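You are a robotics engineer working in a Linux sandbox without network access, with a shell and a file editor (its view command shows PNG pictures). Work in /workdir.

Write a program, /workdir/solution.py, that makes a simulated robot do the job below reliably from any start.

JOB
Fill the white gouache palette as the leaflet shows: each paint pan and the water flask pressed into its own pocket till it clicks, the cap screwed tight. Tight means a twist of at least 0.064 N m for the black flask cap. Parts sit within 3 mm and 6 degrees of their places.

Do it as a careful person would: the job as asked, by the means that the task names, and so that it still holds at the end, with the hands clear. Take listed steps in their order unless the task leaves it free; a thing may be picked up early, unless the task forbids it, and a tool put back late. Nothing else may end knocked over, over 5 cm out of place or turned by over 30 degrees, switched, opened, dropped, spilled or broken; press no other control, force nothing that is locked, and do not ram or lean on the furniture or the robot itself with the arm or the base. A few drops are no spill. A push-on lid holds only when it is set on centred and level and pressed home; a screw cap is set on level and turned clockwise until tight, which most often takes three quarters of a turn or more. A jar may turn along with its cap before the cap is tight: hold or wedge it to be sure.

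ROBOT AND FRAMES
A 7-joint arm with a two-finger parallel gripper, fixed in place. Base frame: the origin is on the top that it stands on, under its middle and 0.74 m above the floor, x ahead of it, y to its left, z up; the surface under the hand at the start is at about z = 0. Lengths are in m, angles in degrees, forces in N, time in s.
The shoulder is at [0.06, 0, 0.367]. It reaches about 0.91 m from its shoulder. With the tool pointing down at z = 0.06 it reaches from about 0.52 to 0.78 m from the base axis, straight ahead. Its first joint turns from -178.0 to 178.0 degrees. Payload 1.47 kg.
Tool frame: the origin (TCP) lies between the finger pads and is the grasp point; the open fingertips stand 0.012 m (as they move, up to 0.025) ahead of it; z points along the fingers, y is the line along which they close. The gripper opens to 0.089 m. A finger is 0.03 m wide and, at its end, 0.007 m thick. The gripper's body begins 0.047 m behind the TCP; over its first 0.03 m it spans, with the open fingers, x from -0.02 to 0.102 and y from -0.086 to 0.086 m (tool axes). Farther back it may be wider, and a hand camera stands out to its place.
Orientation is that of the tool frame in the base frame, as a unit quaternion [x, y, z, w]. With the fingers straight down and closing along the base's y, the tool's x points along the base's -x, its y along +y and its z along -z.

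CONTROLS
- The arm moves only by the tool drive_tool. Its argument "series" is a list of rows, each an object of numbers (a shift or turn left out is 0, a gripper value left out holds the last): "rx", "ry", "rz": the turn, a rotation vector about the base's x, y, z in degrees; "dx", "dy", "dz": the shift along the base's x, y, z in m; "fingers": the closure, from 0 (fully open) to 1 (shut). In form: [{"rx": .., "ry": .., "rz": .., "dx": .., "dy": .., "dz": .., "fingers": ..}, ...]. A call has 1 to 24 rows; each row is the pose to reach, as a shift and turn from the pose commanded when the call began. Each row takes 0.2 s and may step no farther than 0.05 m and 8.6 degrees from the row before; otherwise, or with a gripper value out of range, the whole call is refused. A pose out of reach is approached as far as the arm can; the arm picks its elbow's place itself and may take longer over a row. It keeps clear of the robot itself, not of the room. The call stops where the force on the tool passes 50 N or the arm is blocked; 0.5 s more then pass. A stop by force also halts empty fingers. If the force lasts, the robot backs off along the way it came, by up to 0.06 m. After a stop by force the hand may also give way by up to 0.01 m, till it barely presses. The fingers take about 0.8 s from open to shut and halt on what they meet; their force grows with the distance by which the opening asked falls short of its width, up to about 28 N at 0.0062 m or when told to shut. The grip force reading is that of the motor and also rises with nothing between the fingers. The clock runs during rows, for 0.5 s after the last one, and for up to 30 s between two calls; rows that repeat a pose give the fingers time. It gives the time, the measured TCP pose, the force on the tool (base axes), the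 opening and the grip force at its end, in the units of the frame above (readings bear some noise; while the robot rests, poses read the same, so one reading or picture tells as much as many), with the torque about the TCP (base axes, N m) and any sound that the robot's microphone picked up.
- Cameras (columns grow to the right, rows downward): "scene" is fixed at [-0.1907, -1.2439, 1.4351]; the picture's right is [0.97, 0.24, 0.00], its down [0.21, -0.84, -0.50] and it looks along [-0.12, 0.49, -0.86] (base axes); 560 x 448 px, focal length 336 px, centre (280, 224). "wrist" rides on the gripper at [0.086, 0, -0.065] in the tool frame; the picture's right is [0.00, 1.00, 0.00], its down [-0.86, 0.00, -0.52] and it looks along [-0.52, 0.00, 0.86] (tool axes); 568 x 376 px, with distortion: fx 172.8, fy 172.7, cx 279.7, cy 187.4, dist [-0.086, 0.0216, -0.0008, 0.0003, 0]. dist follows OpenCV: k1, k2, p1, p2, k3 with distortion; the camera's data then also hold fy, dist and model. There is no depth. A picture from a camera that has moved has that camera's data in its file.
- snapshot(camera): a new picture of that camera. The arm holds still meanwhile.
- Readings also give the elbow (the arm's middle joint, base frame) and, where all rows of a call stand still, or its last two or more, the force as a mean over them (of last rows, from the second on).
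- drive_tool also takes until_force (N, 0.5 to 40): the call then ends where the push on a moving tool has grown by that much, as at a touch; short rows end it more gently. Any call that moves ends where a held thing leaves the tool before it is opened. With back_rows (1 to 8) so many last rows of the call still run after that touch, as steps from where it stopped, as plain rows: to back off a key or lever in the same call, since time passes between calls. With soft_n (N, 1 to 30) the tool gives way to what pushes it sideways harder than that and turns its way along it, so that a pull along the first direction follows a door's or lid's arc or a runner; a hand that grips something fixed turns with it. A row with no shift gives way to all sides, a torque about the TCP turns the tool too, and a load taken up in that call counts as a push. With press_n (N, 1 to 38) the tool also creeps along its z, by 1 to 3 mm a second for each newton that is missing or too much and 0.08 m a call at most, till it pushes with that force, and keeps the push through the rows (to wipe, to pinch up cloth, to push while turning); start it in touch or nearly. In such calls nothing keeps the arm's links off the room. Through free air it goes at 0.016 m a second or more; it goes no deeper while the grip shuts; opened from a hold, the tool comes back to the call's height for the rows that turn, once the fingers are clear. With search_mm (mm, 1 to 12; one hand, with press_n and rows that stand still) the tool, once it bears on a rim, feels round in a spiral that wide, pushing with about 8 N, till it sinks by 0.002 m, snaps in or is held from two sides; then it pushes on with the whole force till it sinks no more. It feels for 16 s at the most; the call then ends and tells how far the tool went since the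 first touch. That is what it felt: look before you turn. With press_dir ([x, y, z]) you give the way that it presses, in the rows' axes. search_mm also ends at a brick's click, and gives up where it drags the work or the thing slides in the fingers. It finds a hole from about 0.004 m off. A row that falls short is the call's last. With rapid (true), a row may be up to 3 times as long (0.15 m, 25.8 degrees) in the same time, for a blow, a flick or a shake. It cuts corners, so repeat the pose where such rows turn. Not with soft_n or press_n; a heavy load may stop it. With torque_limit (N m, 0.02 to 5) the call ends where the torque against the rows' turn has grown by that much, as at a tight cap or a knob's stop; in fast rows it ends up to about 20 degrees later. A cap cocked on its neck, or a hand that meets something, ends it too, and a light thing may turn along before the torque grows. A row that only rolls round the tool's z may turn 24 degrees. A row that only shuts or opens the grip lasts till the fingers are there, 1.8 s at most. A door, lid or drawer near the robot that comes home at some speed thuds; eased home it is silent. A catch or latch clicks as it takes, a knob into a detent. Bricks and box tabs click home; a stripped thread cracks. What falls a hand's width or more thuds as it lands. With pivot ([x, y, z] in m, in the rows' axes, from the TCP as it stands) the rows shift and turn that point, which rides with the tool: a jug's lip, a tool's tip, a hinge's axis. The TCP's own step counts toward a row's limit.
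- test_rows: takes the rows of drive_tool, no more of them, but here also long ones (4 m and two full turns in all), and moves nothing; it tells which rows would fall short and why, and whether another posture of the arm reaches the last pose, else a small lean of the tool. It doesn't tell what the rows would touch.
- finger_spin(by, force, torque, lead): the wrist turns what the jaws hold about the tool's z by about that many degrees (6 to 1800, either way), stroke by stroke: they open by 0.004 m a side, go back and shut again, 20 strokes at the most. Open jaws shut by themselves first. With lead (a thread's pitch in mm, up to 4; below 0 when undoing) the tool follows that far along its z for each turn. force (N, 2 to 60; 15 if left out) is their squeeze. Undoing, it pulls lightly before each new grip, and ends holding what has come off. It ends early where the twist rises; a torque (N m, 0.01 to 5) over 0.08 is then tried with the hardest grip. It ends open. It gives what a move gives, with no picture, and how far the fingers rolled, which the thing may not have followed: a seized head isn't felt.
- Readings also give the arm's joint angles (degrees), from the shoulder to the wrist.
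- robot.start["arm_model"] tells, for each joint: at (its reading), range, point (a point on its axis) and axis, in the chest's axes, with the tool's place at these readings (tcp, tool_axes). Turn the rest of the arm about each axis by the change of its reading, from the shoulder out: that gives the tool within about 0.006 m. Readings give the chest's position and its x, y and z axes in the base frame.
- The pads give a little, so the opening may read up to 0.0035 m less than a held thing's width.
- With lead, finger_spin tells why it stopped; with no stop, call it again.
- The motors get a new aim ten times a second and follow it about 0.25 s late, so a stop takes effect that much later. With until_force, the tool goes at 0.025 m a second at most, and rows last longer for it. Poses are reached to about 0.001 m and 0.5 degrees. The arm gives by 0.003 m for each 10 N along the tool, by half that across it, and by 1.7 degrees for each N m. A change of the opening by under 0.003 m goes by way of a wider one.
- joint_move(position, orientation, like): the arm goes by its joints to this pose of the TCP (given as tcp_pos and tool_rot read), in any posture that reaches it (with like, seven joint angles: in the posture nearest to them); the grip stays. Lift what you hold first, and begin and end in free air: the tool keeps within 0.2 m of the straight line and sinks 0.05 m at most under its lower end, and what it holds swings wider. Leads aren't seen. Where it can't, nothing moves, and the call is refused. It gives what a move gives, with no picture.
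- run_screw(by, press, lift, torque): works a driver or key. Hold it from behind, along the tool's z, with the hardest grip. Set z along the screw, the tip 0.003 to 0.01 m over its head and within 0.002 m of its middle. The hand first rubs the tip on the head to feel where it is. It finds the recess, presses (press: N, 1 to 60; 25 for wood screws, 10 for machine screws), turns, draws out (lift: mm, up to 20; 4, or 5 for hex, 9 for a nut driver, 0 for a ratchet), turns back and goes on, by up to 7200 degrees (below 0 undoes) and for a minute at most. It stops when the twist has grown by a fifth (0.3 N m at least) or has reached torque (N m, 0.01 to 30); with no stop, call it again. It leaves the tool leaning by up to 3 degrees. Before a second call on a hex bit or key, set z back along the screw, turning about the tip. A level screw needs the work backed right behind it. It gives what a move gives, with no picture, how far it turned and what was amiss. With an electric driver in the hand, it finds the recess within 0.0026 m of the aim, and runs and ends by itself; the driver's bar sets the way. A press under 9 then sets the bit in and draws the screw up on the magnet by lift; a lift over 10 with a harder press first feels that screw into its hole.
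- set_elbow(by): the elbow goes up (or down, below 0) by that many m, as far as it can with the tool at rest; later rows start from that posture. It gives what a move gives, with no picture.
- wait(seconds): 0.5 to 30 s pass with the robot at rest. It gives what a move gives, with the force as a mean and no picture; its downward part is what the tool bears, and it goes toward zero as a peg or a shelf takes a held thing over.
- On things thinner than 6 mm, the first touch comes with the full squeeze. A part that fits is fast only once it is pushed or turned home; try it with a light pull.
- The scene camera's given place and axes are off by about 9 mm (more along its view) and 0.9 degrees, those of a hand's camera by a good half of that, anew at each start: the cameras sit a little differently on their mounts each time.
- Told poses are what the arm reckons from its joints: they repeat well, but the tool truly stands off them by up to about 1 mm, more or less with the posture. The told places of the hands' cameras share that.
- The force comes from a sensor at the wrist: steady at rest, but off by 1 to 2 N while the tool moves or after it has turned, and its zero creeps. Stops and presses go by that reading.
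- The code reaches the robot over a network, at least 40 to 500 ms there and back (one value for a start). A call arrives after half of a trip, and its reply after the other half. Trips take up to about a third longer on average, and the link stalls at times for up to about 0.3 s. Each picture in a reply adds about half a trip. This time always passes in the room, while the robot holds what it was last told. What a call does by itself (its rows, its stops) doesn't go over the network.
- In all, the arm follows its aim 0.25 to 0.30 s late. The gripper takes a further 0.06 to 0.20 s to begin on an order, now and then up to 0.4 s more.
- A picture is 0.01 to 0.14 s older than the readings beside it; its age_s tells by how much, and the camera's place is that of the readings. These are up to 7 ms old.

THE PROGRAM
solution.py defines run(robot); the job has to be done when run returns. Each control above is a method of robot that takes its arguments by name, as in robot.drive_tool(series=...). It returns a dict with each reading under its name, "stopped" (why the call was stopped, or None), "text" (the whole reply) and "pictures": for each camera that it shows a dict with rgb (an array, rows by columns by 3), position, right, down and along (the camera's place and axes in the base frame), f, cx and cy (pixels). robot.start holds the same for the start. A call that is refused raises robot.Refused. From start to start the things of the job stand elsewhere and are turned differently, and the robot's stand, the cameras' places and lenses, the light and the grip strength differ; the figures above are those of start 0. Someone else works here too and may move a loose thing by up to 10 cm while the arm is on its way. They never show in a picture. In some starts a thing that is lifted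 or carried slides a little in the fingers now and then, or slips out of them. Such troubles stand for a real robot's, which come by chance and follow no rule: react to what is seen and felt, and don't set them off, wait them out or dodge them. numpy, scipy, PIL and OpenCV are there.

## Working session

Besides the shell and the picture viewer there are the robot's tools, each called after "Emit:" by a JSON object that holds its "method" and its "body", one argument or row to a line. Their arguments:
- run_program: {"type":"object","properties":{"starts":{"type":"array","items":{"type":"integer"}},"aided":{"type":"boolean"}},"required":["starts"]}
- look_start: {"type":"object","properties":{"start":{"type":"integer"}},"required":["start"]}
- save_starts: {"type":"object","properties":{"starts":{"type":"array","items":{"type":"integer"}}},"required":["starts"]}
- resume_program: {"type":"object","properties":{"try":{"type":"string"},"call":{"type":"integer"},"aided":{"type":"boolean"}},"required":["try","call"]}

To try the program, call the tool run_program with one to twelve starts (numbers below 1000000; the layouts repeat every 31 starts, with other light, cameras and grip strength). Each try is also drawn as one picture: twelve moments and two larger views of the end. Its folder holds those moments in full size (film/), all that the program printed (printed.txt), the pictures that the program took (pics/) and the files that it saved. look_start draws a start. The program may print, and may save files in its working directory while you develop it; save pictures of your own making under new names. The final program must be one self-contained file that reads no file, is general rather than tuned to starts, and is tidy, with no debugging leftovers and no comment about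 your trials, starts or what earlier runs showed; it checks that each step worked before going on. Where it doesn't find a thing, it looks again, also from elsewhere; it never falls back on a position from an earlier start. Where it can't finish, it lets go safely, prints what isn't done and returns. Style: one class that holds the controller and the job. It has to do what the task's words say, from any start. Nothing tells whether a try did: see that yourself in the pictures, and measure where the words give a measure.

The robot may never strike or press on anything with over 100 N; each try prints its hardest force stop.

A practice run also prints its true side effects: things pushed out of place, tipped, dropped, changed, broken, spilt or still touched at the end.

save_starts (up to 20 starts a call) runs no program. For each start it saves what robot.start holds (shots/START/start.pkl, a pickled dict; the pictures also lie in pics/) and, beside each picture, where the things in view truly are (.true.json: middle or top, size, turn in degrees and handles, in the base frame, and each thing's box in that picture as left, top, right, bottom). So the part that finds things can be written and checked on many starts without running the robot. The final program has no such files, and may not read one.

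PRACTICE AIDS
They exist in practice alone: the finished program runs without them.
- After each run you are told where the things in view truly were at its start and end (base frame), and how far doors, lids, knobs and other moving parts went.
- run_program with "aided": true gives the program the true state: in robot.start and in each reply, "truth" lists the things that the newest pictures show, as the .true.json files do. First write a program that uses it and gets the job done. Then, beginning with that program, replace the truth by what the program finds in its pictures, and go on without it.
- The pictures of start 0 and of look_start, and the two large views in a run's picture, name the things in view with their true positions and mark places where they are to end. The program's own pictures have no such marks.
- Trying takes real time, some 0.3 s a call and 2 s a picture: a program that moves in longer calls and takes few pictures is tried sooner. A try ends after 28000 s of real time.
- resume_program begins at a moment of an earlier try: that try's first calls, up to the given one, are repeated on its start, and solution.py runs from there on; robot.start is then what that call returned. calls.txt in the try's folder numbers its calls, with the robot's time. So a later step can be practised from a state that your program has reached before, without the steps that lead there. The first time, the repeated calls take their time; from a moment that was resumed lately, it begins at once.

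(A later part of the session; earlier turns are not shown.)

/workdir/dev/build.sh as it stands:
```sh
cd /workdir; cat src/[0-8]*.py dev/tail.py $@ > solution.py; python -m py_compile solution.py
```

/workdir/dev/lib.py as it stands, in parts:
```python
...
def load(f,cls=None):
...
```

View /workdir/runs/046_start413/film.png

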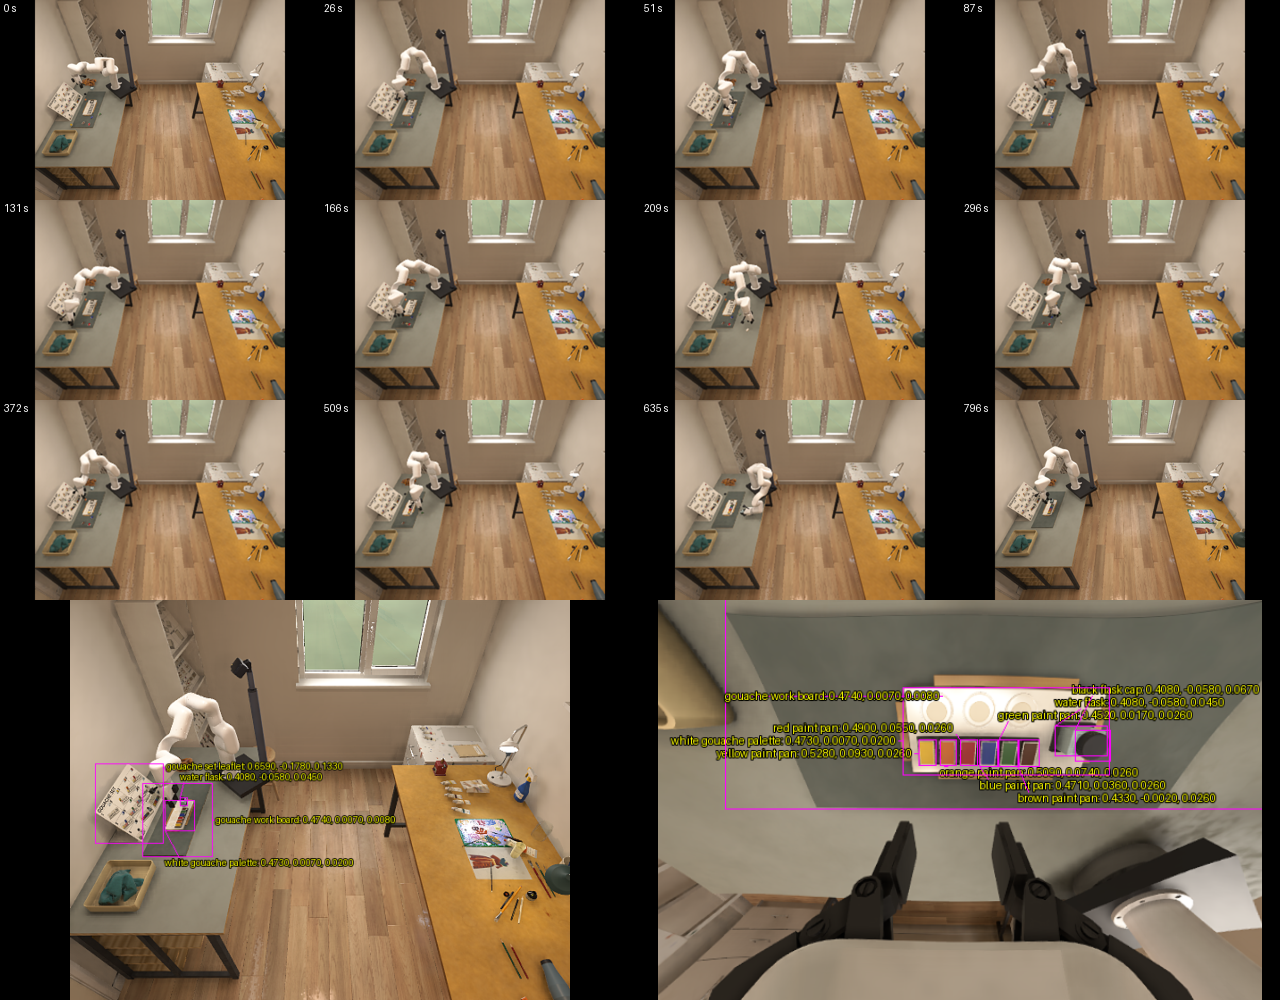

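Emit:
{"method": "run_program", "body": {
  "starts": [403,405,407,408,409,411,412,414,415]
}}

```text
start 403: the program ran to its end; ended at 506 s after 303 calls; force stops 0; side effects: none; picture: runs/047_start403/film.png
truly, at the start (base frame, m): yellow paint pan middle [0.321, -0.153, 0.016], turned 95.0 degrees; orange paint pan middle [0.332, -0.656, 0.016], turned 58.0 degrees; red paint pan middle [0.286, -0.303, 0.016], turned -20.0 degrees; blue paint pan middle [0.405, -0.184, 0.016], turned 121.0 degrees; green paint pan middle [0.239, -0.71, 0.016], turned 14.0 degrees; brown paint pan middle [0.279, -0.109, 0.007], turned 11.0 degrees; water flask middle [0.232, -0.565, 0.035], turned -4.0 degrees; black flask cap middle [0.238, -0.655, 0.017], turned 166.0 degrees; white gouache palette middle [0.33, -0.46, 0.02], turned -90.0 degrees; gouache work board middle [0.33, -0.46, 0.008], turned -90.0 degrees
truly, at the end (base frame, m): yellow paint pan middle [0.308, -0.36, 0.026], turned 90.0 degrees; orange paint pan middle [0.308, -0.387, 0.026], turned 90.0 degrees; red paint pan middle [0.308, -0.414, 0.026], turned -90.0 degrees; blue paint pan middle [0.308, -0.441, 0.026], turned 90.0 degrees; green paint pan middle [0.308, -0.468, 0.026], turned -89.0 degrees; brown paint pan middle [0.308, -0.495, 0.026], turned 90.0 degrees; water flask middle [0.33, -0.552, 0.045], turned -90.0 degrees; black flask cap middle [0.33, -0.552, 0.067], turned 177.0 degrees; white gouache palette middle [0.33, -0.46, 0.02], turned -90.0 degrees; gouache work board middle [0.33, -0.46, 0.008], turned -90.0 degrees; gouache set leaflet middle [0.576, -0.419, 0.133], turned -89.0 degrees
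The palette is filled and the cap is tight.

start 405: the program ran to its end; ended at 516 s after 321 calls; force stops 0; side effects: none; picture: runs/047_start405/film.png
truly, at the start (base frame, m): yellow paint pan middle [0.424, -0.095, 0.016], turned -11.0 degrees; orange paint pan middle [0.81, -0.266, 0.007], turned -22.0 degrees; red paint pan middle [0.262, 0.182, 0.007], turned 34.0 degrees; blue paint pan middle [0.338, 0.14, 0.016], turned -57.0 degrees; green paint pan middle [0.713, -0.081, 0.016], turned 111.0 degrees; brown paint pan middle [0.585, 0.012, 0.016], turned 170.0 degrees; water flask middle [0.661, -0.377, 0.031], turned 111.0 degrees; black flask cap middle [0.711, -0.218, 0.017], turned -36.0 degrees
truly, at the end (base frame, m): yellow paint pan middle [0.437, -0.001, 0.026], turned -45.0 degrees; orange paint pan middle [0.456, -0.02, 0.026], turned 135.0 degrees; red paint pan middle [0.475, -0.039, 0.026], turned -45.0 degrees; blue paint pan middle [0.494, -0.058, 0.026], turned -45.0 degrees; green paint pan middle [0.513, -0.077, 0.026], turned 135.0 degrees; brown paint pan middle [0.532, -0.096, 0.026], turned 135.0 degrees; water flask middle [0.588, -0.121, 0.045], turned 135.0 degrees; black flask cap middle [0.588, -0.121, 0.067], turned -24.0 degrees; white gouache palette middle [0.523, -0.056, 0.02], turned -45.0 degrees; gouache work board middle [0.523, -0.057, 0.008], turned -45.0 degrees; gouache set leaflet middle [0.668, 0.158, 0.133], turned -45.0 degrees
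The palette is filled and the cap is tight.

start 407: the program ran to its end; ended at 855 s after 472 calls; force stops 0; side effects: none; picture: runs/047_start407/film.png
truly, at the start (base frame, m): yellow paint pan middle [0.424, -0.196, 0.016], turned -52.0 degrees; orange paint pan middle [0.657, -0.323, 0.016], turned 90.0 degrees; red paint pan middle [0.528, 0.008, 0.016], turned -44.0 degrees; blue paint pan middle [0.245, -0.129, 0.007], turned 20.0 degrees; green paint pan middle [0.784, -0.227, 0.016], turned 26.0 degrees; brown paint pan middle [0.496, -0.315, 0.007], turned 150.0 degrees; water flask middle [0.666, -0.103, 0.035], turned -134.0 degrees; black flask cap middle [0.624, -0.392, 0.017], turned 67.0 degrees; white gouache palette middle [0.523, -0.127, 0.02], turned -45.0 degrees; gouache work board middle [0.523, -0.127, 0.008], turned -45.0 degrees
truly, at the end (base frame, m): yellow paint pan middle [0.436, -0.072, 0.026], turned -45.0 degrees; orange paint pan middle [0.455, -0.091, 0.026], turned 135.0 degrees; red paint pan middle [0.474, -0.11, 0.026], turned -44.0 degrees; blue paint pan middle [0.493, -0.13, 0.026], turned 135.0 degrees; green paint pan middle [0.512, -0.149, 0.026], turned -45.0 degrees; brown paint pan middle [0.532, -0.168, 0.026], turned 136.0 degrees; water flask middle [0.587, -0.192, 0.045], turned 135.0 degrees; black flask cap middle [0.587, -0.192, 0.067], turned 81.0 degrees; white gouache palette middle [0.522, -0.127, 0.02], turned -45.0 degrees; gouache work board middle [0.523, -0.127, 0.008], turned -45.0 degrees; gouache set leaflet middle [0.734, 0.042, 0.133], turned -45.0 degrees
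Setback with the orange pan: it is no longer there.
Setback with the cap: it was not found.
The palette is filled and the cap is tight.

start 408: the program ran to its end; ended at 517 s after 314 calls; force stops 0; side effects: none; picture: runs/047_start408/film.png
truly, at the start (base frame, m): yellow paint pan middle [0.462, -0.116, 0.016], turned 144.0 degrees; orange paint pan middle [0.748, -0.177, 0.016], turned 81.0 degrees; red paint pan middle [0.532, 0.086, 0.016], turned -167.0 degrees; blue paint pan middle [0.275, -0.021, 0.007], turned 124.0 degrees; green paint pan middle [0.543, -0.29, 0.007], turned 9.0 degrees; brown paint pan middle [0.389, 0.205, 0.016], turned 109.0 degrees; water flask middle [0.597, 0.03, 0.035], turned 22.0 degrees; black flask cap middle [0.507, -0.234, 0.012], turned 144.0 degrees; white gouache palette middle [0.523, -0.057, 0.02], turned -45.0 degrees; gouache work board middle [0.523, -0.057, 0.008], turned -45.0 degrees
truly, at the end (base frame, m): yellow paint pan middle [0.437, -0.001, 0.026], turned 135.0 degrees; orange paint pan middle [0.456, -0.021, 0.026], turned 135.0 degrees; red paint pan middle [0.475, -0.04, 0.026], turned -45.0 degrees; blue paint pan middle [0.494, -0.059, 0.026], turned 134.0 degrees; green paint pan middle [0.513, -0.078, 0.026], turned -46.0 degrees; brown paint pan middle [0.532, -0.097, 0.026], turned 135.0 degrees; water flask middle [0.588, -0.122, 0.045], turned -45.0 degrees; black flask cap middle [0.588, -0.122, 0.067], turned -179.0 degrees; white gouache palette middle [0.523, -0.057, 0.02], turned -45.0 degrees; gouache work board middle [0.523, -0.057, 0.008], turned -45.0 degrees; gouache set leaflet middle [0.724, 0.099, 0.133], turned -45.0 degrees
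The palette is filled and the cap is tight.

start 409: the program ran to its end; ended at 376 s after 255 calls; force stops 0; side effects: none; picture: runs/047_start409/film.png
truly, at the start (base frame, m): yellow paint pan middle [0.717, -0.193, 0.012], turned -136.0 degrees; orange paint pan middle [0.23, -0.333, 0.016], turned 126.0 degrees; red paint pan middle [0.658, -0.276, 0.016], turned 139.0 degrees; blue paint pan middle [0.732, -0.248, 0.016], turned 49.0 degrees; brown paint pan middle [0.505, -0.235, 0.016], turned 161.0 degrees; water flask middle [0.271, -0.42, 0.035], turned 47.0 degrees; black flask cap middle [0.304, -0.214, 0.017], turned 136.0 degrees
truly, at the end (base frame, m): yellow paint pan middle [0.54, -0.309, 0.026], turned 180.0 degrees; orange paint pan middle [0.513, -0.309, 0.026], turned -180.0 degrees; red paint pan middle [0.486, -0.309, 0.026], turned 180.0 degrees; blue paint pan middle [0.459, -0.308, 0.026], turned 0.0 degrees; green paint pan middle [0.432, -0.308, 0.026], turned 180.0 degrees; brown paint pan middle [0.405, -0.308, 0.026], turned -179.0 degrees; water flask middle [0.348, -0.33, 0.045], turned 0.0 degrees; black flask cap middle [0.348, -0.33, 0.067], turned 132.0 degrees; white gouache palette middle [0.44, -0.33, 0.02], turned 180.0 degrees; gouache work board middle [0.44, -0.33, 0.008], turned -180.0 degrees; gouache set leaflet middle [0.401, -0.588, 0.133], turned 177.0 degrees
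The palette is filled and the cap is tight.

start 411: the program ran to its end; ended at 554 s after 339 calls; force stops 0; side effects: none; picture: runs/047_start411/film.png
truly, at the start (base frame, m): yellow paint pan middle [0.343, 0.185, 0.007], turned 72.0 degrees; orange paint pan middle [0.38, -0.27, 0.007], turned 21.0 degrees; red paint pan middle [0.296, -0.184, 0.007], turned 107.0 degrees; blue paint pan middle [0.334, 0.095, 0.016], turned 70.0 degrees; green paint pan middle [0.63, -0.145, 0.016], turned -21.0 degrees; brown paint pan middle [0.25, -0.135, 0.007], turned 135.0 degrees; water flask middle [0.581, -0.25, 0.035], turned 11.0 degrees; black flask cap middle [0.602, -0.404, 0.017], turned 123.0 degrees; gouache set leaflet middle [0.685, 0.014, 0.133], turned -45.0 degrees; white gouache palette middle [0.453, -0.127, 0.02], turned -45.0 degrees; gouache work board middle [0.453, -0.127, 0.008], turned -45.0 degrees; teal t-shirt middle [0.193, 0.34, 0.036], its own corners (two of the hem, then the upper outer ends) [[0.175, 0.347, 0.025], [0.185, 0.329, 0.005], [0.25, 0.37, 0.005], [0.136, 0.25, 0.012]], the middle of its top edge [0.235, 0.294, 0.005], 19% lying open; sample basket middle [0.191, 0.332, 0.03], turned -45.0 degrees
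truly, at the end (base frame, m): yellow paint pan middle [0.366, -0.072, 0.026], turned -46.0 degrees; orange paint pan middle [0.385, -0.091, 0.026], turned -45.0 degrees; red paint pan middle [0.404, -0.11, 0.026], turned 134.0 degrees; blue paint pan middle [0.423, -0.129, 0.026], turned 135.0 degrees; green paint pan middle [0.442, -0.148, 0.026], turned -45.0 degrees; brown paint pan middle [0.461, -0.167, 0.026], turned 135.0 degrees; water flask middle [0.517, -0.192, 0.045], turned -45.0 degrees; black flask cap middle [0.517, -0.192, 0.067], turned 131.0 degrees; white gouache palette middle [0.452, -0.127, 0.02], turned -45.0 degrees; gouache work board middle [0.453, -0.127, 0.008], turned -45.0 degrees; gouache set leaflet middle [0.685, 0.014, 0.133], turned -45.0 degrees
The palette is filled and the cap is tight.

start 412: the program ran to its end; ended at 497 s after 340 calls; force stops 0; side effects: none; picture: runs/047_start412/film.png
truly, at the start (base frame, m): yellow paint pan middle [0.298, 0.088, 0.016], turned -65.0 degrees; orange paint pan middle [0.761, -0.11, 0.014], turned -37.0 degrees; red paint pan middle [0.361, -0.104, 0.007], turned -116.0 degrees; blue paint pan middle [0.314, -0.03, 0.015], turned 126.0 degrees; green paint pan middle [0.668, -0.05, 0.016], turned -88.0 degrees; brown paint pan middle [0.458, 0.176, 0.016], turned 141.0 degrees; water flask middle [0.636, -0.328, 0.035], turned -84.0 degrees; black flask cap middle [0.718, -0.354, 0.008], turned -96.0 degrees; white gouache palette middle [0.523, -0.057, 0.02], turned -45.0 degrees; gouache work board middle [0.523, -0.057, 0.008], turned -45.0 degrees
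truly, at the end (base frame, m): yellow paint pan middle [0.437, -0.001, 0.026], turned 135.0 degrees; orange paint pan middle [0.456, -0.02, 0.026], turned -45.0 degrees; red paint pan middle [0.475, -0.04, 0.026], turned 135.0 degrees; blue paint pan middle [0.494, -0.059, 0.026], turned 135.0 degrees; green paint pan middle [0.513, -0.078, 0.026], turned -45.0 degrees; brown paint pan middle [0.532, -0.097, 0.026], turned 135.0 degrees; water flask middle [0.588, -0.122, 0.045], turned -45.0 degrees; black flask cap middle [0.588, -0.122, 0.067], turned -29.0 degrees; white gouache palette middle [0.523, -0.057, 0.02], turned -45.0 degrees; gouache work board middle [0.523, -0.057, 0.008], turned -45.0 degrees; gouache set leaflet middle [0.679, 0.144, 0.133], turned -45.0 degrees
Setback with the red pan: it is no longer there.
The palette is filled and the cap is tight.

start 414: the program ran to its end; ended at 493 s after 341 calls; force stops 0; side effects: none; picture: runs/047_start414/film.png
truly, at the start (base frame, m): yellow paint pan middle [0.549, 0.084, 0.016], turned -6.0 degrees; orange paint pan middle [0.775, -0.313, 0.007], turned -87.0 degrees; red paint pan middle [0.236, 0.159, 0.007], turned 162.0 degrees; blue paint pan middle [0.267, -0.014, 0.007], turned -1.0 degrees; green paint pan middle [0.503, -0.167, 0.016], turned 117.0 degrees; brown paint pan middle [0.311, 0.157, 0.016], turned -39.0 degrees; water flask middle [0.686, -0.065, 0.035], turned 29.0 degrees; black flask cap middle [0.704, -0.323, 0.014], turned -29.0 degrees; teal t-shirt middle [0.264, 0.411, 0.036], its own corners (two of the hem, then the upper outer ends) [[0.246, 0.418, 0.025], [0.256, 0.399, 0.005], [0.32, 0.44, 0.005], [0.207, 0.32, 0.012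]], the middle of its top edge [0.306, 0.365, 0.005], 19% lying open; sample basket middle [0.262, 0.403, 0.03], turned -45.0 degrees; gouache set leaflet middle [0.667, 0.174, 0.133], turned -44.0 degrees
truly, at the end (base frame, m): yellow paint pan middle [0.437, -0.001, 0.026], turned -45.0 degrees; orange paint pan middle [0.456, -0.02, 0.026], turned -45.0 degrees; red paint pan middle [0.475, -0.039, 0.026], turned 135.0 degrees; blue paint pan middle [0.494, -0.058, 0.026], turned -45.0 degrees; green paint pan middle [0.513, -0.077, 0.026], turned 134.0 degrees; brown paint pan middle [0.532, -0.097, 0.026], turned -45.0 degrees; water flask middle [0.588, -0.122, 0.045], turned -46.0 degrees; black flask cap middle [0.588, -0.122, 0.067], turned 38.0 degrees; white gouache palette middle [0.523, -0.056, 0.02], turned -45.0 degrees; gouache work board middle [0.523, -0.057, 0.008], turned -45.0 degrees; gouache set leaflet middle [0.667, 0.174, 0.133], turned -44.0 degrees
The palette is filled and the cap is tight.

start 415: the program ran to its end; ended at 455 s after 319 calls; force stops 0; side effects: none; picture: runs/047_start415/film.png
truly, at the start (base frame, m): yellow paint pan middle [0.256, 0.488, 0.016], turned -7.0 degrees; orange paint pan middle [0.465, 0.123, 0.011], turned -6.0 degrees; red paint pan middle [0.359, 0.529, 0.016], turned 50.0 degrees; blue paint pan middle [0.192, 0.434, 0.011], turned -5.0 degrees; green paint pan middle [0.444, 0.046, 0.016], turned -28.0 degrees; brown paint pan middle [0.441, 0.485, 0.016], turned -109.0 degrees; water flask middle [0.352, -0.063, 0.035], turned 40.0 degrees; gouache set leaflet middle [0.592, 0.24, 0.133], turned -90.0 degrees; white gouache palette middle [0.33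, 0.24, 0.02], turned -90.0 degrees; gouache work board middle [0.33, 0.24, 0.008], turned -90.0 degrees
truly, at the end (base frame, m): yellow paint pan middle [0.307, 0.34, 0.026], turned -90.0 degrees; orange paint pan middle [0.307, 0.313, 0.026], turned -90.0 degrees; red paint pan middle [0.307, 0.286, 0.026], turned -90.0 degrees; blue paint pan middle [0.307, 0.259, 0.026], turned -90.0 degrees; green paint pan middle [0.307, 0.232, 0.026], turned -89.0 degrees; brown paint pan middle [0.307, 0.205, 0.026], turned -90.0 degrees; water flask middle [0.329, 0.148, 0.045], turned 90.0 degrees; black flask cap middle [0.329, 0.148, 0.067], turned -162.0 degrees; white gouache palette middle [0.329, 0.24, 0.02], turned -90.0 degrees; gouache work board middle [0.329, 0.24, 0.008], turned -90.0 degrees; gouache set leaflet middle [0.592, 0.24, 0.133], turned -90.0 degrees
The palette is filled and the cap is tight.
```

Emit:
{"method": "run_program", "body": {
  "starts": [418,420,421,423,424,429,430,431,432,433]
}}

```text
start 418: the program ran to its end; ended at 468 s after 301 calls; force stops 0; side effects: none; picture: runs/048_start418/film.png
truly, at the start (base frame, m): yellow paint pan middle [0.494, 0.198, 0.007], turned 77.0 degrees; orange paint pan middle [0.707, -0.287, 0.016], turned 32.0 degrees; red paint pan middle [0.62, -0.008, 0.016], turned 36.0 degrees; blue paint pan middle [0.296, -0.158, 0.007], turned -32.0 degrees; green paint pan middle [0.558, -0.217, 0.016], turned 86.0 degrees; brown paint pan middle [0.331, 0.057, 0.014], turned -106.0 degrees; water flask middle [0.744, -0.403, 0.035], turned 125.0 degrees; black flask cap middle [0.578, -0.399, 0.008], turned -13.0 degrees; teal t-shirt middle [0.335, 0.34,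 0.036], its own corners (two of the hem, then the upper outer ends) [[0.316, 0.347, 0.025], [0.327, 0.329, 0.005], [0.391, 0.37, 0.005], [0.278, 0.25, 0.012]], the middle of its top edge [0.376, 0.294, 0.005], 19% lying open; sample basket middle [0.332, 0.332, 0.03], turned -45.0 degrees
truly, at the end (base frame, m): yellow paint pan middle [0.508, -0.072, 0.026], turned 134.0 degrees; orange paint pan middle [0.527, -0.091, 0.026], turned 134.0 degrees; red paint pan middle [0.546, -0.11, 0.026], turned 135.0 degrees; blue paint pan middle [0.565, -0.129, 0.026], turned -45.0 degrees; green paint pan middle [0.584, -0.148, 0.026], turned 135.0 degrees; brown paint pan middle [0.603, -0.167, 0.026], turned 135.0 degrees; water flask middle [0.659, -0.192, 0.045], turned 135.0 degrees; black flask cap middle [0.659, -0.192, 0.067], turned -10.0 degrees; white gouache palette middle [0.594, -0.127, 0.02], turned -45.0 degrees; gouache work board middle [0.594, -0.127, 0.008], turned -45.0 degrees; gouache set leaflet middle [0.832, -0.01, 0.133], turned -42.0 degrees
Setback with the flask: it is no longer there.
The palette is filled and the cap is tight.

start 420: the program ran to its end; ended at 492 s after 294 calls; force stops 0; side effects: none; picture: runs/048_start420/film.png
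truly, at the start (base frame, m): yellow paint pan middle [0.45, 0.149, 0.016], turned -137.0 degrees; orange paint pan middle [0.493, -0.269, 0.007], turned -75.0 degrees; red paint pan middle [0.334, -0.02, 0.016], turned -157.0 degrees; blue paint pan middle [0.383, 0.136, 0.016], turned -33.0 degrees; green paint pan middle [0.647, -0.339, 0.007], turned 157.0 degrees; brown paint pan middle [0.264, 0.079, 0.016], turned -28.0 degrees; water flask middle [0.43, -0.159, 0.032], turned 81.0 degrees; black flask cap middle [0.605, 0.031, 0.017], turned 147.0 degrees; white gouache palette middle [0.488, -0.021, 0.02], turned -45.0 degrees; gouache work board middle [0.488, -0.021, 0.008], turned -45.0 degrees; gouache set leaflet middle [0.678, 0.155, 0.133], turned -46.0 degrees
truly, at the end (base frame, m): yellow paint pan middle [0.401, 0.034, 0.026], turned 135.0 degrees; orange paint pan middle [0.42, 0.015, 0.026], turned -45.0 degrees; red paint pan middle [0.439, -0.004, 0.026], turned 135.0 degrees; blue paint pan middle [0.458, -0.023, 0.026], turned -45.0 degrees; green paint pan middle [0.477, -0.042, 0.026], turned 135.0 degrees; brown paint pan middle [0.496, -0.061, 0.026], turned -45.0 degrees; water flask middle [0.552, -0.086, 0.045], turned 135.0 degrees; black flask cap middle [0.552, -0.086, 0.067], turned 134.0 degrees; white gouache palette middle [0.487, -0.021, 0.02], turned -45.0 degrees; gouache work board middle [0.488, -0.021, 0.008], turned -45.0 degrees; gouache set leaflet middle [0.678, 0.155, 0.133], turned -46.0 degrees
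Setback with the yellow pan: it is no longer there.
The palette is filled and the cap is tight.

start 421: the program ran to its end; ended at 422 s after 283 calls; force stops 0; side effects: none; picture: runs/048_start421/film.png
truly, at the start (base frame, m): yellow paint pan middle [0.576, -0.309, 0.016], turned -94.0 degrees; orange paint pan middle [0.378, -0.239, 0.016], turned 115.0 degrees; red paint pan middle [0.596, -0.197, 0.013], turned -165.0 degrees; blue paint pan middle [0.624, -0.444, 0.016], turned 8.0 degrees; green paint pan middle [0.111, -0.433, 0.016], turned 35.0 degrees; brown paint pan middle [0.589, -0.372, 0.016], turned 5.0 degrees; water flask middle [0.434, -0.432, 0.035], turned -131.0 degrees; black flask cap middle [0.085, -0.225, 0.017], turned -87.0 degrees; white gouache palette middle [0.34, -0.33, 0.02], turned 180.0 degrees; gouache work board middle [0.34, -0.33, 0.008], turned 180.0 degrees
truly, at the end (base frame, m): yellow paint pan middle [0.44, -0.308, 0.026], turned 180.0 degrees; orange paint pan middle [0.413, -0.308, 0.026], turned 0.0 degrees; red paint pan middle [0.386, -0.308, 0.026], turned 180.0 degrees; blue paint pan middle [0.359, -0.308, 0.026], turned -180.0 degrees; green paint pan middle [0.332, -0.308, 0.026], turned 0.0 degrees; brown paint pan middle [0.305, -0.307, 0.026], turned 0.0 degrees; water flask middle [0.248, -0.329, 0.045], turned -179.0 degrees; black flask cap middle [0.248, -0.329, 0.067], turned -62.0 degrees; white gouache palette middle [0.34, -0.33, 0.02], turned 180.0 degrees; gouache work board middle [0.34, -0.33, 0.008], turned -180.0 degrees; gouache set leaflet middle [0.37, -0.583, 0.133], turned 177.0 degrees
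The palette is filled and the cap is tight.

start 423: the program ran to its end; ended at 373 s after 257 calls; force stops 0; side effects: none; picture: runs/048_start423/film.png
truly, at the start (base frame, m): yellow paint pan middle [0.445, 0.279, 0.016], turned -142.0 degrees; orange paint pan middle [0.18, 0.23, 0.007], turned -77.0 degrees; red paint pan middle [0.37, 0.573, 0.016], turned -38.0 degrees; blue paint pan middle [0.45, 0.337, 0.016], turned -117.0 degrees; green paint pan middle [0.442, 0.076, 0.016], turned -166.0 degrees; brown paint pan middle [0.241, 0.342, 0.016], turned -97.0 degrees; water flask middle [0.356, 0.137, 0.035], turned -112.0 degrees; black flask cap middle [0.152, 0.292, 0.008], turned 24.0 degrees; white gouache palette middle [0.33, 0.34, 0.02], turned -90.0 degrees; gouache work board middle [0.33, 0.34, 0.008], turned -90.0 degrees
truly, at the end (base frame, m): yellow paint pan middle [0.308, 0.44, 0.026], turned -89.0 degrees; orange paint pan middle [0.308, 0.413, 0.026], turned -90.0 degrees; red paint pan middle [0.308, 0.386, 0.026], turned -90.0 degrees; blue paint pan middle [0.308, 0.359, 0.026], turned -90.0 degrees; green paint pan middle [0.308, 0.332, 0.026], turned -90.0 degrees; brown paint pan middle [0.308, 0.305, 0.026], turned -90.0 degrees; water flask middle [0.33, 0.248, 0.045], turned -90.0 degrees; black flask cap middle [0.33, 0.248, 0.067], turned -13.0 degrees; white gouache palette middle [0.33, 0.34, 0.02], turned -90.0 degrees; gouache work board middle [0.33, 0.34, 0.008], turned -90.0 degrees; gouache set leaflet middle [0.6, 0.325, 0.133], turned -90.0 degrees
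The palette is filled and the cap is tight.

start 424: the program ran to its end; ended at 425 s after 292 calls; force stops 0; side effects: none; picture: runs/048_start424/film.png
truly, at the start (base frame, m): yellow paint pan middle [0.4, -0.057, 0.016], turned -147.0 degrees; orange paint pan middle [0.713, -0.081, 0.016], turned -96.0 degrees; red paint pan middle [0.622, 0.019, 0.016], turned 83.0 degrees; blue paint pan middle [0.422, 0.161, 0.016], turned -47.0 degrees; green paint pan middle [0.678, -0.224, 0.016], turned -60.0 degrees; brown paint pan middle [0.52, 0.116, 0.016], turned -128.0 degrees; water flask middle [0.804, -0.248, 0.035], turned 75.0 degrees; black flask cap middle [0.642, -0.419, 0.008], turned 29.0 degrees; white gouache palette middle [0.559, -0.092, 0.02], turned -45.0 degrees; gouache work board middle [0.559, -0.092, 0.008], turned -45.0 degrees
truly, at the end (base frame, m): yellow paint pan middle [0.472, -0.037, 0.026], turned -45.0 degrees; orange paint pan middle [0.491, -0.056, 0.026], turned -45.0 degrees; red paint pan middle [0.51, -0.075, 0.026], turned 135.0 degrees; blue paint pan middle [0.529, -0.094, 0.026], turned -45.0 degrees; green paint pan middle [0.548, -0.113, 0.026], turned -45.0 degrees; brown paint pan middle [0.567, -0.132, 0.026], turned -45.0 degrees; water flask middle [0.623, -0.157, 0.045], turned 135.0 degrees; black flask cap middle [0.623, -0.157, 0.067], turned 70.0 degrees; white gouache palette middle [0.558, -0.092, 0.02], turned -45.0 degrees; gouache work board middle [0.559, -0.092, 0.008], turned -45.0 degrees; gouache set leaflet middle [0.792, 0.048, 0.133], turned -44.0 degrees
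Setback with the orange pan: the grip missed it.
The palette is filled and the cap is tight.

start 429: the program ran to its end; ended at 462 s after 289 calls; force stops 0; side effects: none; picture: runs/048_start429/film.png
truly, at the start (base frame, m): yellow paint pan middle [0.665, -0.082, 0.013], turned -33.0 degrees; orange paint pan middle [0.619, -0.261, 0.016], turned 96.0 degrees; red paint pan middle [0.364, -0.114, 0.016], turned 13.0 degrees; blue paint pan middle [0.383, 0.03, 0.016], turned 54.0 degrees; green paint pan middle [0.595, -0.053, 0.016], turned 173.0 degrees; water flask middle [0.471, -0.286, 0.026], turned -32.0 degrees; black flask cap middle [0.759, -0.231, 0.017], turned -25.0 degrees; white gouache palette middle [0.488, -0.092, 0.02], turned -45.0 degrees; gouache work board middle [0.488, -0.092, 0.008], turned -45.0 degrees; gouache set leaflet middle [0.702, 0.068, 0.133], turned -46.0 degrees
truly, at the end (base frame, m): yellow paint pan middle [0.401, -0.037, 0.026], turned -45.0 degrees; orange paint pan middle [0.42, -0.056, 0.026], turned 135.0 degrees; red paint pan middle [0.439, -0.075, 0.026], turned -46.0 degrees; blue paint pan middle [0.458, -0.094, 0.026], turned 135.0 degrees; green paint pan middle [0.477, -0.113, 0.026], turned 135.0 degrees; brown paint pan middle [0.496, -0.132, 0.026], turned 135.0 degrees; water flask middle [0.552, -0.157, 0.045], turned -45.0 degrees; black flask cap middle [0.552, -0.157, 0.067], turned -65.0 degrees; white gouache palette middle [0.487, -0.092, 0.02], turned -45.0 degrees; gouache work board middle [0.488, -0.092, 0.008], turned -45.0 degrees; gouache set leaflet middle [0.702, 0.068, 0.133], turned -46.0 degrees
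The palette is filled and the cap is tight.

start 430: the program ran to its end; ended at 509 s after 276 calls; force stops 0; side effects: none; picture: runs/048_start430/film.png
truly, at the start (base frame, m): yellow paint pan middle [0.378, 0.093, 0.016], turned 7.0 degrees; orange paint pan middle [0.579, -0.351, 0.016], turned -57.0 degrees; red paint pan middle [0.398, 0.032, 0.016], turned 74.0 degrees; blue paint pan middle [0.324, -0.147, 0.007], turned 75.0 degrees; green paint pan middle [0.71, -0.458, 0.014], turned 8.0 degrees; brown paint pan middle [0.304, 0.018, 0.016], turned -169.0 degrees; water flask middle [0.447, -0.182, 0.035], turned -173.0 degrees; black flask cap middle [0.547, -0.286, 0.017], turned 67.0 degrees; gouache set leaflet middle [0.722, 0.02, 0.133], turned -47.0 degrees; teal t-shirt middle [0.3, 0.305, 0.036], its own corners (two of the hem, then the upper outer ends) [[0.281, 0.312, 0.025], [0.291, 0.293, 0.005], [0.356, 0.334, 0.005], [0.242, 0.214, 0.012]], the middle of its top edge [0.341, 0.258, 0.005], 19% lying open; sample basket middle [0.297, 0.297, 0.03], turned -45.0 degrees; white gouache palette middle [0.559, -0.163, 0.02], turned -45.0 degrees; gouache work board middle [0.559, -0.163, 0.008], turned -45.0 degrees
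truly, at the end (base frame, m): yellow paint pan middle [0.472, -0.108, 0.026], turned -45.0 degrees; orange paint pan middle [0.491, -0.127, 0.026], turned -45.0 degrees; red paint pan middle [0.51, -0.146, 0.026], turned 135.0 degrees; blue paint pan middle [0.529, -0.165, 0.026], turned 135.0 degrees; green paint pan middle [0.548, -0.184, 0.026], turned -45.0 degrees; brown paint pan middle [0.567, -0.203, 0.026], turned 135.0 degrees; water flask middle [0.623, -0.228, 0.045], turned 135.0 degrees; black flask cap middle [0.623, -0.228, 0.067], turned 81.0 degrees; white gouache palette middle [0.558, -0.163, 0.02], turned -45.0 degrees; gouache work board middle [0.558, -0.163, 0.008], turned -45.0 degrees; gouache set leaflet middle [0.722, 0.02, 0.133], turned -47.0 degrees
The palette is filled and the cap is tight.

start 431: the program ran to its end; ended at 659 s after 366 calls; force stops 0; side effects: none; picture: runs/048_start431/film.png
truly, at the start (base frame, m): yellow paint pan middle [0.556, 0.015, 0.016], turned 56.0 degrees; orange paint pan middle [0.66, -0.222, 0.016], turned 82.0 degrees; red paint pan middle [0.307, -0.059, 0.016], turned 4.0 degrees; blue paint pan middle [0.242, 0.089, 0.016], turned 31.0 degrees; green paint pan middle [0.415, -0.208, 0.013], turned 122.0 degrees; brown paint pan middle [0.195, 0.119, 0.007], turned -36.0 degrees; water flask middle [0.358, -0.178, 0.026], turned -109.0 degrees; black flask cap middle [0.521, -0.341, 0.008], turned 179.0 degrees; white gouache palette middle [0.488, -0.092, 0.02], turned -45.0 degrees; gouache work board middle [0.488, -0.092, 0.008], turned -45.0 degrees
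truly, at the end (base frame, m): yellow paint pan middle [0.402, -0.036, 0.026], turned -45.0 degrees; orange paint pan middle [0.421, -0.055, 0.026], turned 135.0 degrees; red paint pan middle [0.44, -0.074, 0.026], turned -45.0 degrees; blue paint pan middle [0.459, -0.094, 0.026], turned -45.0 degrees; green paint pan middle [0.478, -0.113, 0.026], turned 135.0 degrees; brown paint pan middle [0.497, -0.132, 0.026], turned -45.0 degrees; water flask middle [0.553, -0.157, 0.045], turned -45.0 degrees; black flask cap middle [0.553, -0.157, 0.067], turned -155.0 degrees; white gouache palette middle [0.488, -0.092, 0.02], turned -45.0 degrees; gouache work board middle [0.488, -0.092, 0.008], turned -45.0 degrees; gouache set leaflet middle [0.673, 0.093, 0.133], turned -45.0 degrees
Setback with the orange pan: the grip missed it.
The palette is filled and the cap is tight.

start 432: the program ran to its end; ended at 581 s after 318 calls; force stops 0; side effects: none; picture: runs/048_start432/film.png
truly, at the start (base frame, m): yellow paint pan middle [0.37, 0.24, 0.016], turned -128.0 degrees; orange paint pan middle [0.245, 0.049, 0.016], turned -140.0 degrees; red paint pan middle [0.572, 0.532, 0.007], turned 74.0 degrees; blue paint pan middle [0.485, 0.366, 0.016], turned 1.0 degrees; green paint pan middle [0.344, 0.059, 0.016], turned -5.0 degrees; brown paint pan middle [0.5, 0.461, 0.007], turned 36.0 degrees; water flask middle [0.301, 0.191, 0.035], turned -16.0 degrees; black flask cap middle [0.47, 0.087, 0.017], turned 120.0 degrees; white gouache palette middle [0.474, 0.219, 0.02], turned -135.0 degrees; gouache set leaflet middle [0.622, 0.012, 0.133], turned -137.0 degrees; gouache work board middle [0.474, 0.219, 0.008], turned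 -135.0 degrees
truly, at the end (base frame, m): yellow paint pan middle [0.528, 0.306, 0.026], turned -135.0 degrees; orange paint pan middle [0.509, 0.286, 0.026], turned -135.0 degrees; red paint pan middle [0.49, 0.267, 0.026], turned 45.0 degrees; blue paint pan middle [0.471, 0.248, 0.026], turned 45.0 degrees; green paint pan middle [0.452, 0.229, 0.026], turned 45.0 degrees; brown paint pan middle [0.433, 0.21, 0.026], turned 45.0 degrees; water flask middle [0.408, 0.154, 0.045], turned -134.0 degrees; black flask cap middle [0.408, 0.154, 0.067], turned 122.0 degrees; white gouache palette middle [0.473, 0.219, 0.02], turned -135.0 degrees; gouache work board middle [0.474, 0.219, 0.008], turned -135.0 degrees; gouache set leaflet middle [0.622, 0.012, 0.133], turned -137.0 degrees
The palette is filled and the cap is tight.

start 433: the program ran to its end; ended at 516 s after 326 calls; force stops 0; side effects: none; picture: runs/048_start433/film.png
truly, at the start (base frame, m): yellow paint pan middle [0.738, -0.137, 0.007], turned -71.0 degrees; orange paint pan middle [0.153, -0.141, 0.012], turned 24.0 degrees; red paint pan middle [0.629, -0.182, 0.016], turned -80.0 degrees; blue paint pan middle [0.718, -0.412, 0.007], turned -160.0 degrees; green paint pan middle [0.443, -0.172, 0.016], turned -139.0 degrees; brown paint pan middle [0.514, -0.126, 0.007], turned 125.0 degrees; water flask middle [0.186, -0.396, 0.035], turned -83.0 degrees; black flask cap middle [0.43, -0.392, 0.017], turned 149.0 degrees; white gouache palette middle [0.39, -0.28, 0.02], turned -180.0 degrees; gouache work board middle [0.39, -0.28, 0.008], turned -180.0 degrees; gouache set leaflet middle [0.378, -0.542, 0.133], turned 179.0 degrees
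truly, at the end (base frame, m): yellow paint pan middle [0.489, -0.257, 0.026], turned -180.0 degrees; orange paint pan middle [0.462, -0.257, 0.026], turned 0.0 degrees; red paint pan middle [0.435, -0.257, 0.026], turned -180.0 degrees; blue paint pan middle [0.408, -0.257, 0.026], turned 180.0 degrees; green paint pan middle [0.381, -0.257, 0.026], turned 180.0 degrees; brown paint pan middle [0.354, -0.257, 0.026], turned 0.0 degrees; water flask middle [0.297, -0.279, 0.045], turned 0.0 degrees; black flask cap middle [0.297, -0.279, 0.067], turned 168.0 degrees; white gouache palette middle [0.389, -0.279, 0.02], turned 180.0 degrees; gouache work board middle [0.39, -0.28, 0.008], turned 180.0 degrees; gouache set leaflet middle [0.378, -0.542, 0.133], turned 179.0 degrees
The palette is filled and the cap is tight.
```

```bash
cd /workdir; cp solution.py dev/final_048.py; md5sum solution.py; sh dev/build.sh; sed -n 186,225p src/55_fit.py; sed -n 257,292p src/55_fit.py
```

```text
eefcd34665a133ebf315a6dbc246042a  solution.py
    def views_of(self, name, views, place):
        """Up to three pictures that show a place clearly, from near by and from different sides."""
        chosen, obstacles, size = [], self.obstacles(skip=name), np.linalg.norm(HALF[name])
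        outline = place + 0.7 * size * np.vstack([np.eye(3), -np.eye(3)])
        for view in sorted(views, key=lambda view: distance(self.eye(view), place)):
            way = self.eye(view) - place
            if (self.in_sight(view, self.project(view, outline)).all() and angle_between(way, UP) < 60.0
                    and not self.blocked(self.eye(view), place, 0.5 * size, obstacles)
                    and all(angle_between(way, self.eye(other) - place) > 12.0 for other in chosen)):
                chosen.append(view)
        return chosen[:3]

    def identify(self, name, views, expected=(), ruled_out=()):
        """Look for a part in the pictures, first at the expected places. Tells whether it was found.

        A pan that lies upside down is white, and so stands out as the flask does.
        """
        def places():
            yield from expected
            for look, count in [(name, 4)] + [("flask", 2)] * (name in PANS):
                yield from [place for place in self.sightings(name, views, look)
                            if all(distance(place[:2], other[:2]) > 0.025 for other in [*expected, *ruled_out])][:count]

        best, found = LEAST_EDGES[name], None
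        for place in places():
            chosen = self.views_of(name, views, place)
            if chosen:
                pose, clearness = self.fit_anew(name, chosen, place)
                clearness -= 0.06 * (len(chosen) == 1)
                if clearness > best and self.is_vacant(name, pose[:3, 3]):
                    best, found = clearness, pose
                if best > LEAST_EDGES[name] + 0.12:
                    break
        if found is not None:
            self.parts[name] = found
        return found is not None

    # ------------------------------------------------------------------ searching

    def survey(self, views, middle, half, limit):
        return [first, self.look_at(aim, height, lambda tool, eye: max(0.0, 38.0 - angle_between(eye - aim, way)) / 10)]

    def look_closely(self, name):
        """Fit a part anew from two close pictures, and its neighbours too. Tells whether it showed there."""
        def shows_in_both(name):
            return len(self.views_of(name, views, self.parts[name][:3, 3])) > 1

        aim, seat = self.parts[name][:3, 3], self.seat(name)[:3, 3]
        views = self.look_twice(aim, 0.15)
        self.track_leaflet(views)
        self.find_clutter(views)
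        for other, pose in list(self.parts.items()):
            if other not in self.seated + [name] and distance(pose[:3, 3], aim) < 0.15 and shows_in_both(other):
                self.identify(other, views, [pose[:3, 3]])
        if not self.identify(name, views, [aim] + [seat] * (0.005 < distance(aim, seat) < 0.08)):
            del self.parts[name]
        return name in self.parts and distance(self.parts[name][:3, 3], aim) < 0.04 and shows_in_both(name)

    def locate(self, name):
        """Get a part's exact pose. If it is not where it was, search round that place and then everywhere."""
        last = apply(inverse(self.palette), self.parts.get(name, self.tool)[:3, 3])
        areas = [(last, (0.13, 0.13), 3)] * (name in self.parts) + [((0, 0), WORK_AREA, 12)] * 2
        views, ruled_out = [], []
        for _ in range(10):
            if name in self.parts:
                aim = self.parts[name][:3, 3]
                if self.look_closely(name):
                    return
                ruled_out += [aim] * (name not in self.parts and bool(views))
            elif not (views and self.identify(name, views, ruled_out=ruled_out)):
                self.require(areas, "it was not found")
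                self.note("searching for", name)
                views, ruled_out = self.survey([], *areas.pop(0)), []
        raise RuntimeError("it was not seen clearly")
```

Emit:
{"method": "run_program", "body": {
  "starts": [407,424,431],
  "aided": true
}}

```text
start 407: the program ran to its end; ended at 566 s after 307 calls; force stops 0; side effects: none; picture: runs/049_start407/film.png
truly, at the start (base frame, m): yellow paint pan middle [0.424, -0.196, 0.016], turned -52.0 degrees; orange paint pan middle [0.657, -0.323, 0.016], turned 90.0 degrees; red paint pan middle [0.528, 0.008, 0.016], turned -44.0 degrees; blue paint pan middle [0.245, -0.129, 0.007], turned 20.0 degrees; green paint pan middle [0.784, -0.227, 0.016], turned 26.0 degrees; brown paint pan middle [0.496, -0.315, 0.007], turned 150.0 degrees; water flask middle [0.666, -0.103, 0.035], turned -134.0 degrees; black flask cap middle [0.624, -0.392, 0.017], turned 67.0 degrees; white gouache palette middle [0.523, -0.127, 0.02], turned -45.0 degrees; gouache work board middle [0.523, -0.127, 0.008], turned -45.0 degrees
truly, at the end (base frame, m): yellow paint pan middle [0.435, -0.072, 0.026], turned -45.0 degrees; orange paint pan middle [0.455, -0.091, 0.026], turned 136.0 degrees; red paint pan middle [0.474, -0.111, 0.026], turned -45.0 degrees; blue paint pan middle [0.493, -0.13, 0.026], turned 135.0 degrees; green paint pan middle [0.512, -0.149, 0.026], turned -45.0 degrees; brown paint pan middle [0.531, -0.168, 0.026], turned 135.0 degrees; water flask middle [0.587, -0.193, 0.045], turned 135.0 degrees; black flask cap middle [0.587, -0.193, 0.067], turned 82.0 degrees; white gouache palette middle [0.522, -0.128, 0.02], turned -45.0 degrees; gouache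 work board middle [0.522, -0.128, 0.008], turned -45.0 degrees; gouache set leaflet middle [0.734, 0.042, 0.133], turned -45.0 degrees
[537] cap   spin [0.1 0.2 1.3] 710.0 the twist at the wrist rose to the torque asked for
The palette is filled and the cap is tight.
catches 7 {'snap', 'pop'} cpu 25 shots 65

start 424: the program ran to its end; ended at 397 s after 272 calls; force stops 0; side effects: none; picture: runs/049_start424/film.png
truly, at the start (base frame, m): yellow paint pan middle [0.4, -0.057, 0.016], turned -147.0 degrees; orange paint pan middle [0.713, -0.081, 0.016], turned -96.0 degrees; red paint pan middle [0.622, 0.019, 0.016], turned 83.0 degrees; blue paint pan middle [0.422, 0.161, 0.016], turned -47.0 degrees; green paint pan middle [0.678, -0.224, 0.016], turned -60.0 degrees; brown paint pan middle [0.52, 0.116, 0.016], turned -128.0 degrees; water flask middle [0.804, -0.248, 0.035], turned 75.0 degrees; black flask cap middle [0.642, -0.419, 0.008], turned 29.0 degrees; white gouache palette middle [0.559, -0.092, 0.02], turned -45.0 degrees; gouache work board middle [0.559, -0.092, 0.008], turned -45.0 degrees
truly, at the end (base frame, m): yellow paint pan middle [0.472, -0.037, 0.026], turned -45.0 degrees; orange paint pan middle [0.491, -0.056, 0.026], turned -45.0 degrees; red paint pan middle [0.51, -0.075, 0.026], turned 135.0 degrees; blue paint pan middle [0.529, -0.094, 0.026], turned -45.0 degrees; green paint pan middle [0.548, -0.113, 0.026], turned -45.0 degrees; brown paint pan middle [0.567, -0.132, 0.026], turned -45.0 degrees; water flask middle [0.623, -0.157, 0.045], turned 135.0 degrees; black flask cap middle [0.623, -0.157, 0.067], turned 68.0 degrees; white gouache palette middle [0.558, -0.092,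 0.02], turned -45.0 degrees; gouache work board middle [0.558, -0.092, 0.008], turned -45.0 degrees; gouache set leaflet middle [0.792, 0.048, 0.133], turned -44.0 degrees
[374] cap   spin [ 1.1 -0.8 -0.1] 715.0 the twist at the wrist rose to the torque asked for
The palette is filled and the cap is tight.
catches 7 {'pop', 'snap'} cpu 26 shots 60

start 431: the program ran to its end; ended at 627 s after 353 calls; force stops 0; side effects: none; picture: runs/049_start431/film.png
truly, at the start (base frame, m): yellow paint pan middle [0.556, 0.015, 0.016], turned 56.0 degrees; orange paint pan middle [0.66, -0.222, 0.016], turned 82.0 degrees; red paint pan middle [0.307, -0.059, 0.016], turned 4.0 degrees; blue paint pan middle [0.242, 0.089, 0.016], turned 31.0 degrees; green paint pan middle [0.415, -0.208, 0.013], turned 122.0 degrees; brown paint pan middle [0.195, 0.119, 0.007], turned -36.0 degrees; water flask middle [0.358, -0.178, 0.026], turned -109.0 degrees; black flask cap middle [0.521, -0.341, 0.008], turned 179.0 degrees; white gouache palette middle [0.488, -0.092, 0.02], turned -45.0 degrees; gouache work board middle [0.488, -0.092, 0.008], turned -45.0 degrees
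truly, at the end (base frame, m): yellow paint pan middle [0.401, -0.036, 0.026], turned -45.0 degrees; orange paint pan middle [0.42, -0.056, 0.026], turned 135.0 degrees; red paint pan middle [0.439, -0.075, 0.026], turned -45.0 degrees; blue paint pan middle [0.458, -0.094, 0.026], turned -45.0 degrees; green paint pan middle [0.477, -0.113, 0.026], turned 135.0 degrees; brown paint pan middle [0.496, -0.132, 0.026], turned -45.0 degrees; water flask middle [0.552, -0.157, 0.045], turned -45.0 degrees; black flask cap middle [0.552, -0.157, 0.067], turned -148.0 degrees; white gouache palette middle [0.487, -0.092, 0.02], turned -45.0 degrees; gouache work board middle [0.488, -0.092, 0.008], turned -45.0 degrees; gouache set leaflet middle [0.673, 0.093, 0.133], turned -45.0 degrees
Setback with the red pan: it is no longer there.
[212] red SETBACK it is no longer there
[591] cap   spin [-0.8  0.5  0.9] 704.0 the twist at the wrist rose to the torque asked for
The palette is filled and the cap is tight.
catches 7 {'pop', 'snap'} cpu 30 shots 70
```

```bash
cd /workdir; cp dev/final_048.py solution.py; ls runs/047_start407/pics | tail -8; ls runs/047_start407/pics | wc -l; grep snapshot runs/047_start407/calls.txt | awk '{printf "%s:%s ", NR, $2}'; echo; grep -n "finger_spin" runs/047_start407/calls.txt; cat runs/047_start407/pics/$(ls runs/047_start407/pics | grep json | tail -1) | head -c 700
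```

```text
495_wrist.json
495_wrist.png
504_wrist.json
504_wrist.png
519_wrist.json
519_wrist.png
522_wrist.json
522_wrist.png
218
1:4.0 2:9.4 3:14.6 4:22.6 5:27.7 6:36.6 7:44.5 8:48.6 9:53.6 10:57.7 11:66.1 12:70.5 13:75.1 14:79.0 15:84.1 16:96.2 17:100.2 18:108.7 19:118.6 20:128.7 21:133.0 22:138.3 23:150.4 24:156.8 25:161.6 26:166.2 27:170.5 28:179.0 29:191.0 30:202.1 31:205.1 32:208.6 33:214.7 34:224.5 35:234.4 36:239.0 37:247.5 38:258.5 39:276.3 40:280.5 41:291.0 42:302.2 43:311.8 44:315.7 45:320.8 46:328.3 47:351.2 48:355.2 49:362.4 50:373.3 51:384.0 52:387.4 53:391.0 54:399.3 55:415.9 56:420.5 57:426.6 58:436.4 59:446.8 60:449.9 61:453.2 62:460.1 63:472.2 64:483.3 65:491.4 66:500.1 67:504.5 68:509.4 69:514.8 70:520.9 71:536.4 72:540.1 73:544.2 74:549.8 75:559.2 76:572.8 77:581.8 78:585.6 79:592.0 80:596.0 81:608.9 82:616.7 83:622.2 84:626.9 85:631.2 86:635.3 87:638.6 88:646.6 89:656.9 90:661.6 91:670.1 92:674.7 93:679.0 94:684.0 95:693.4 96:699.6 97:707.9 98:712.9 99:723.9 100:727.7 101:733.7 102:738.5 103:745.8 104:756.4 105:823.8 106:846.6 107:850.1 
448:448 820.4 s finger_spin
{"position": [0.4196, -0.1392, 0.1896], "right": [-0.7063, 0.7079, -0.0025], "down": [0.6054, 0.6059, 0.5162], "along": [0.3669, 0.3631, -0.8565], "f": 172.8, "cx": 279.7, "cy": 187.4, "fy": 172.7, "dist": [-0.086, 0.0216, -0.0008, 0.0003, 0], "model": "radial", "age_s": 0.123}
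```

```bash
cd /workdir; cat > dev/t_sheet.py <<'E'
import sys,glob,json,cv2,numpy as np
run,a,b=sys.argv[1],int(sys.argv[2]),int(sys.argv[3]); cols=int(sys.argv[4]); sc=float(sys.argv[5])
fs=sorted(glob.glob(f'runs/{run}/pics/*_wrist.png'))[a:b+1]
ims=[]
for k,f in enumerate(fs):
    im=cv2.imread(f)[:260]; d=json.load(open(f[:-3]+'json')); im=cv2.resize(im,None,fx=sc,fy=sc,interpolation=cv2.INTER_AREA)
    cv2.putText(im,f"{a+k} {np.round(d['position'],2)}",(2,12),0,0.4,(0,255,255),1); ims.append(im)
ims+=[ims[0]*0]*(-len(ims)%cols)
cv2.imwrite('v.png',np.vstack([np.hstack(ims[i:i+cols]) for i in range(0,len(ims),cols)]))
E
python dev/t_sheet.py 047_start407 61 104 5 0.62
```

```text
(no output)
```

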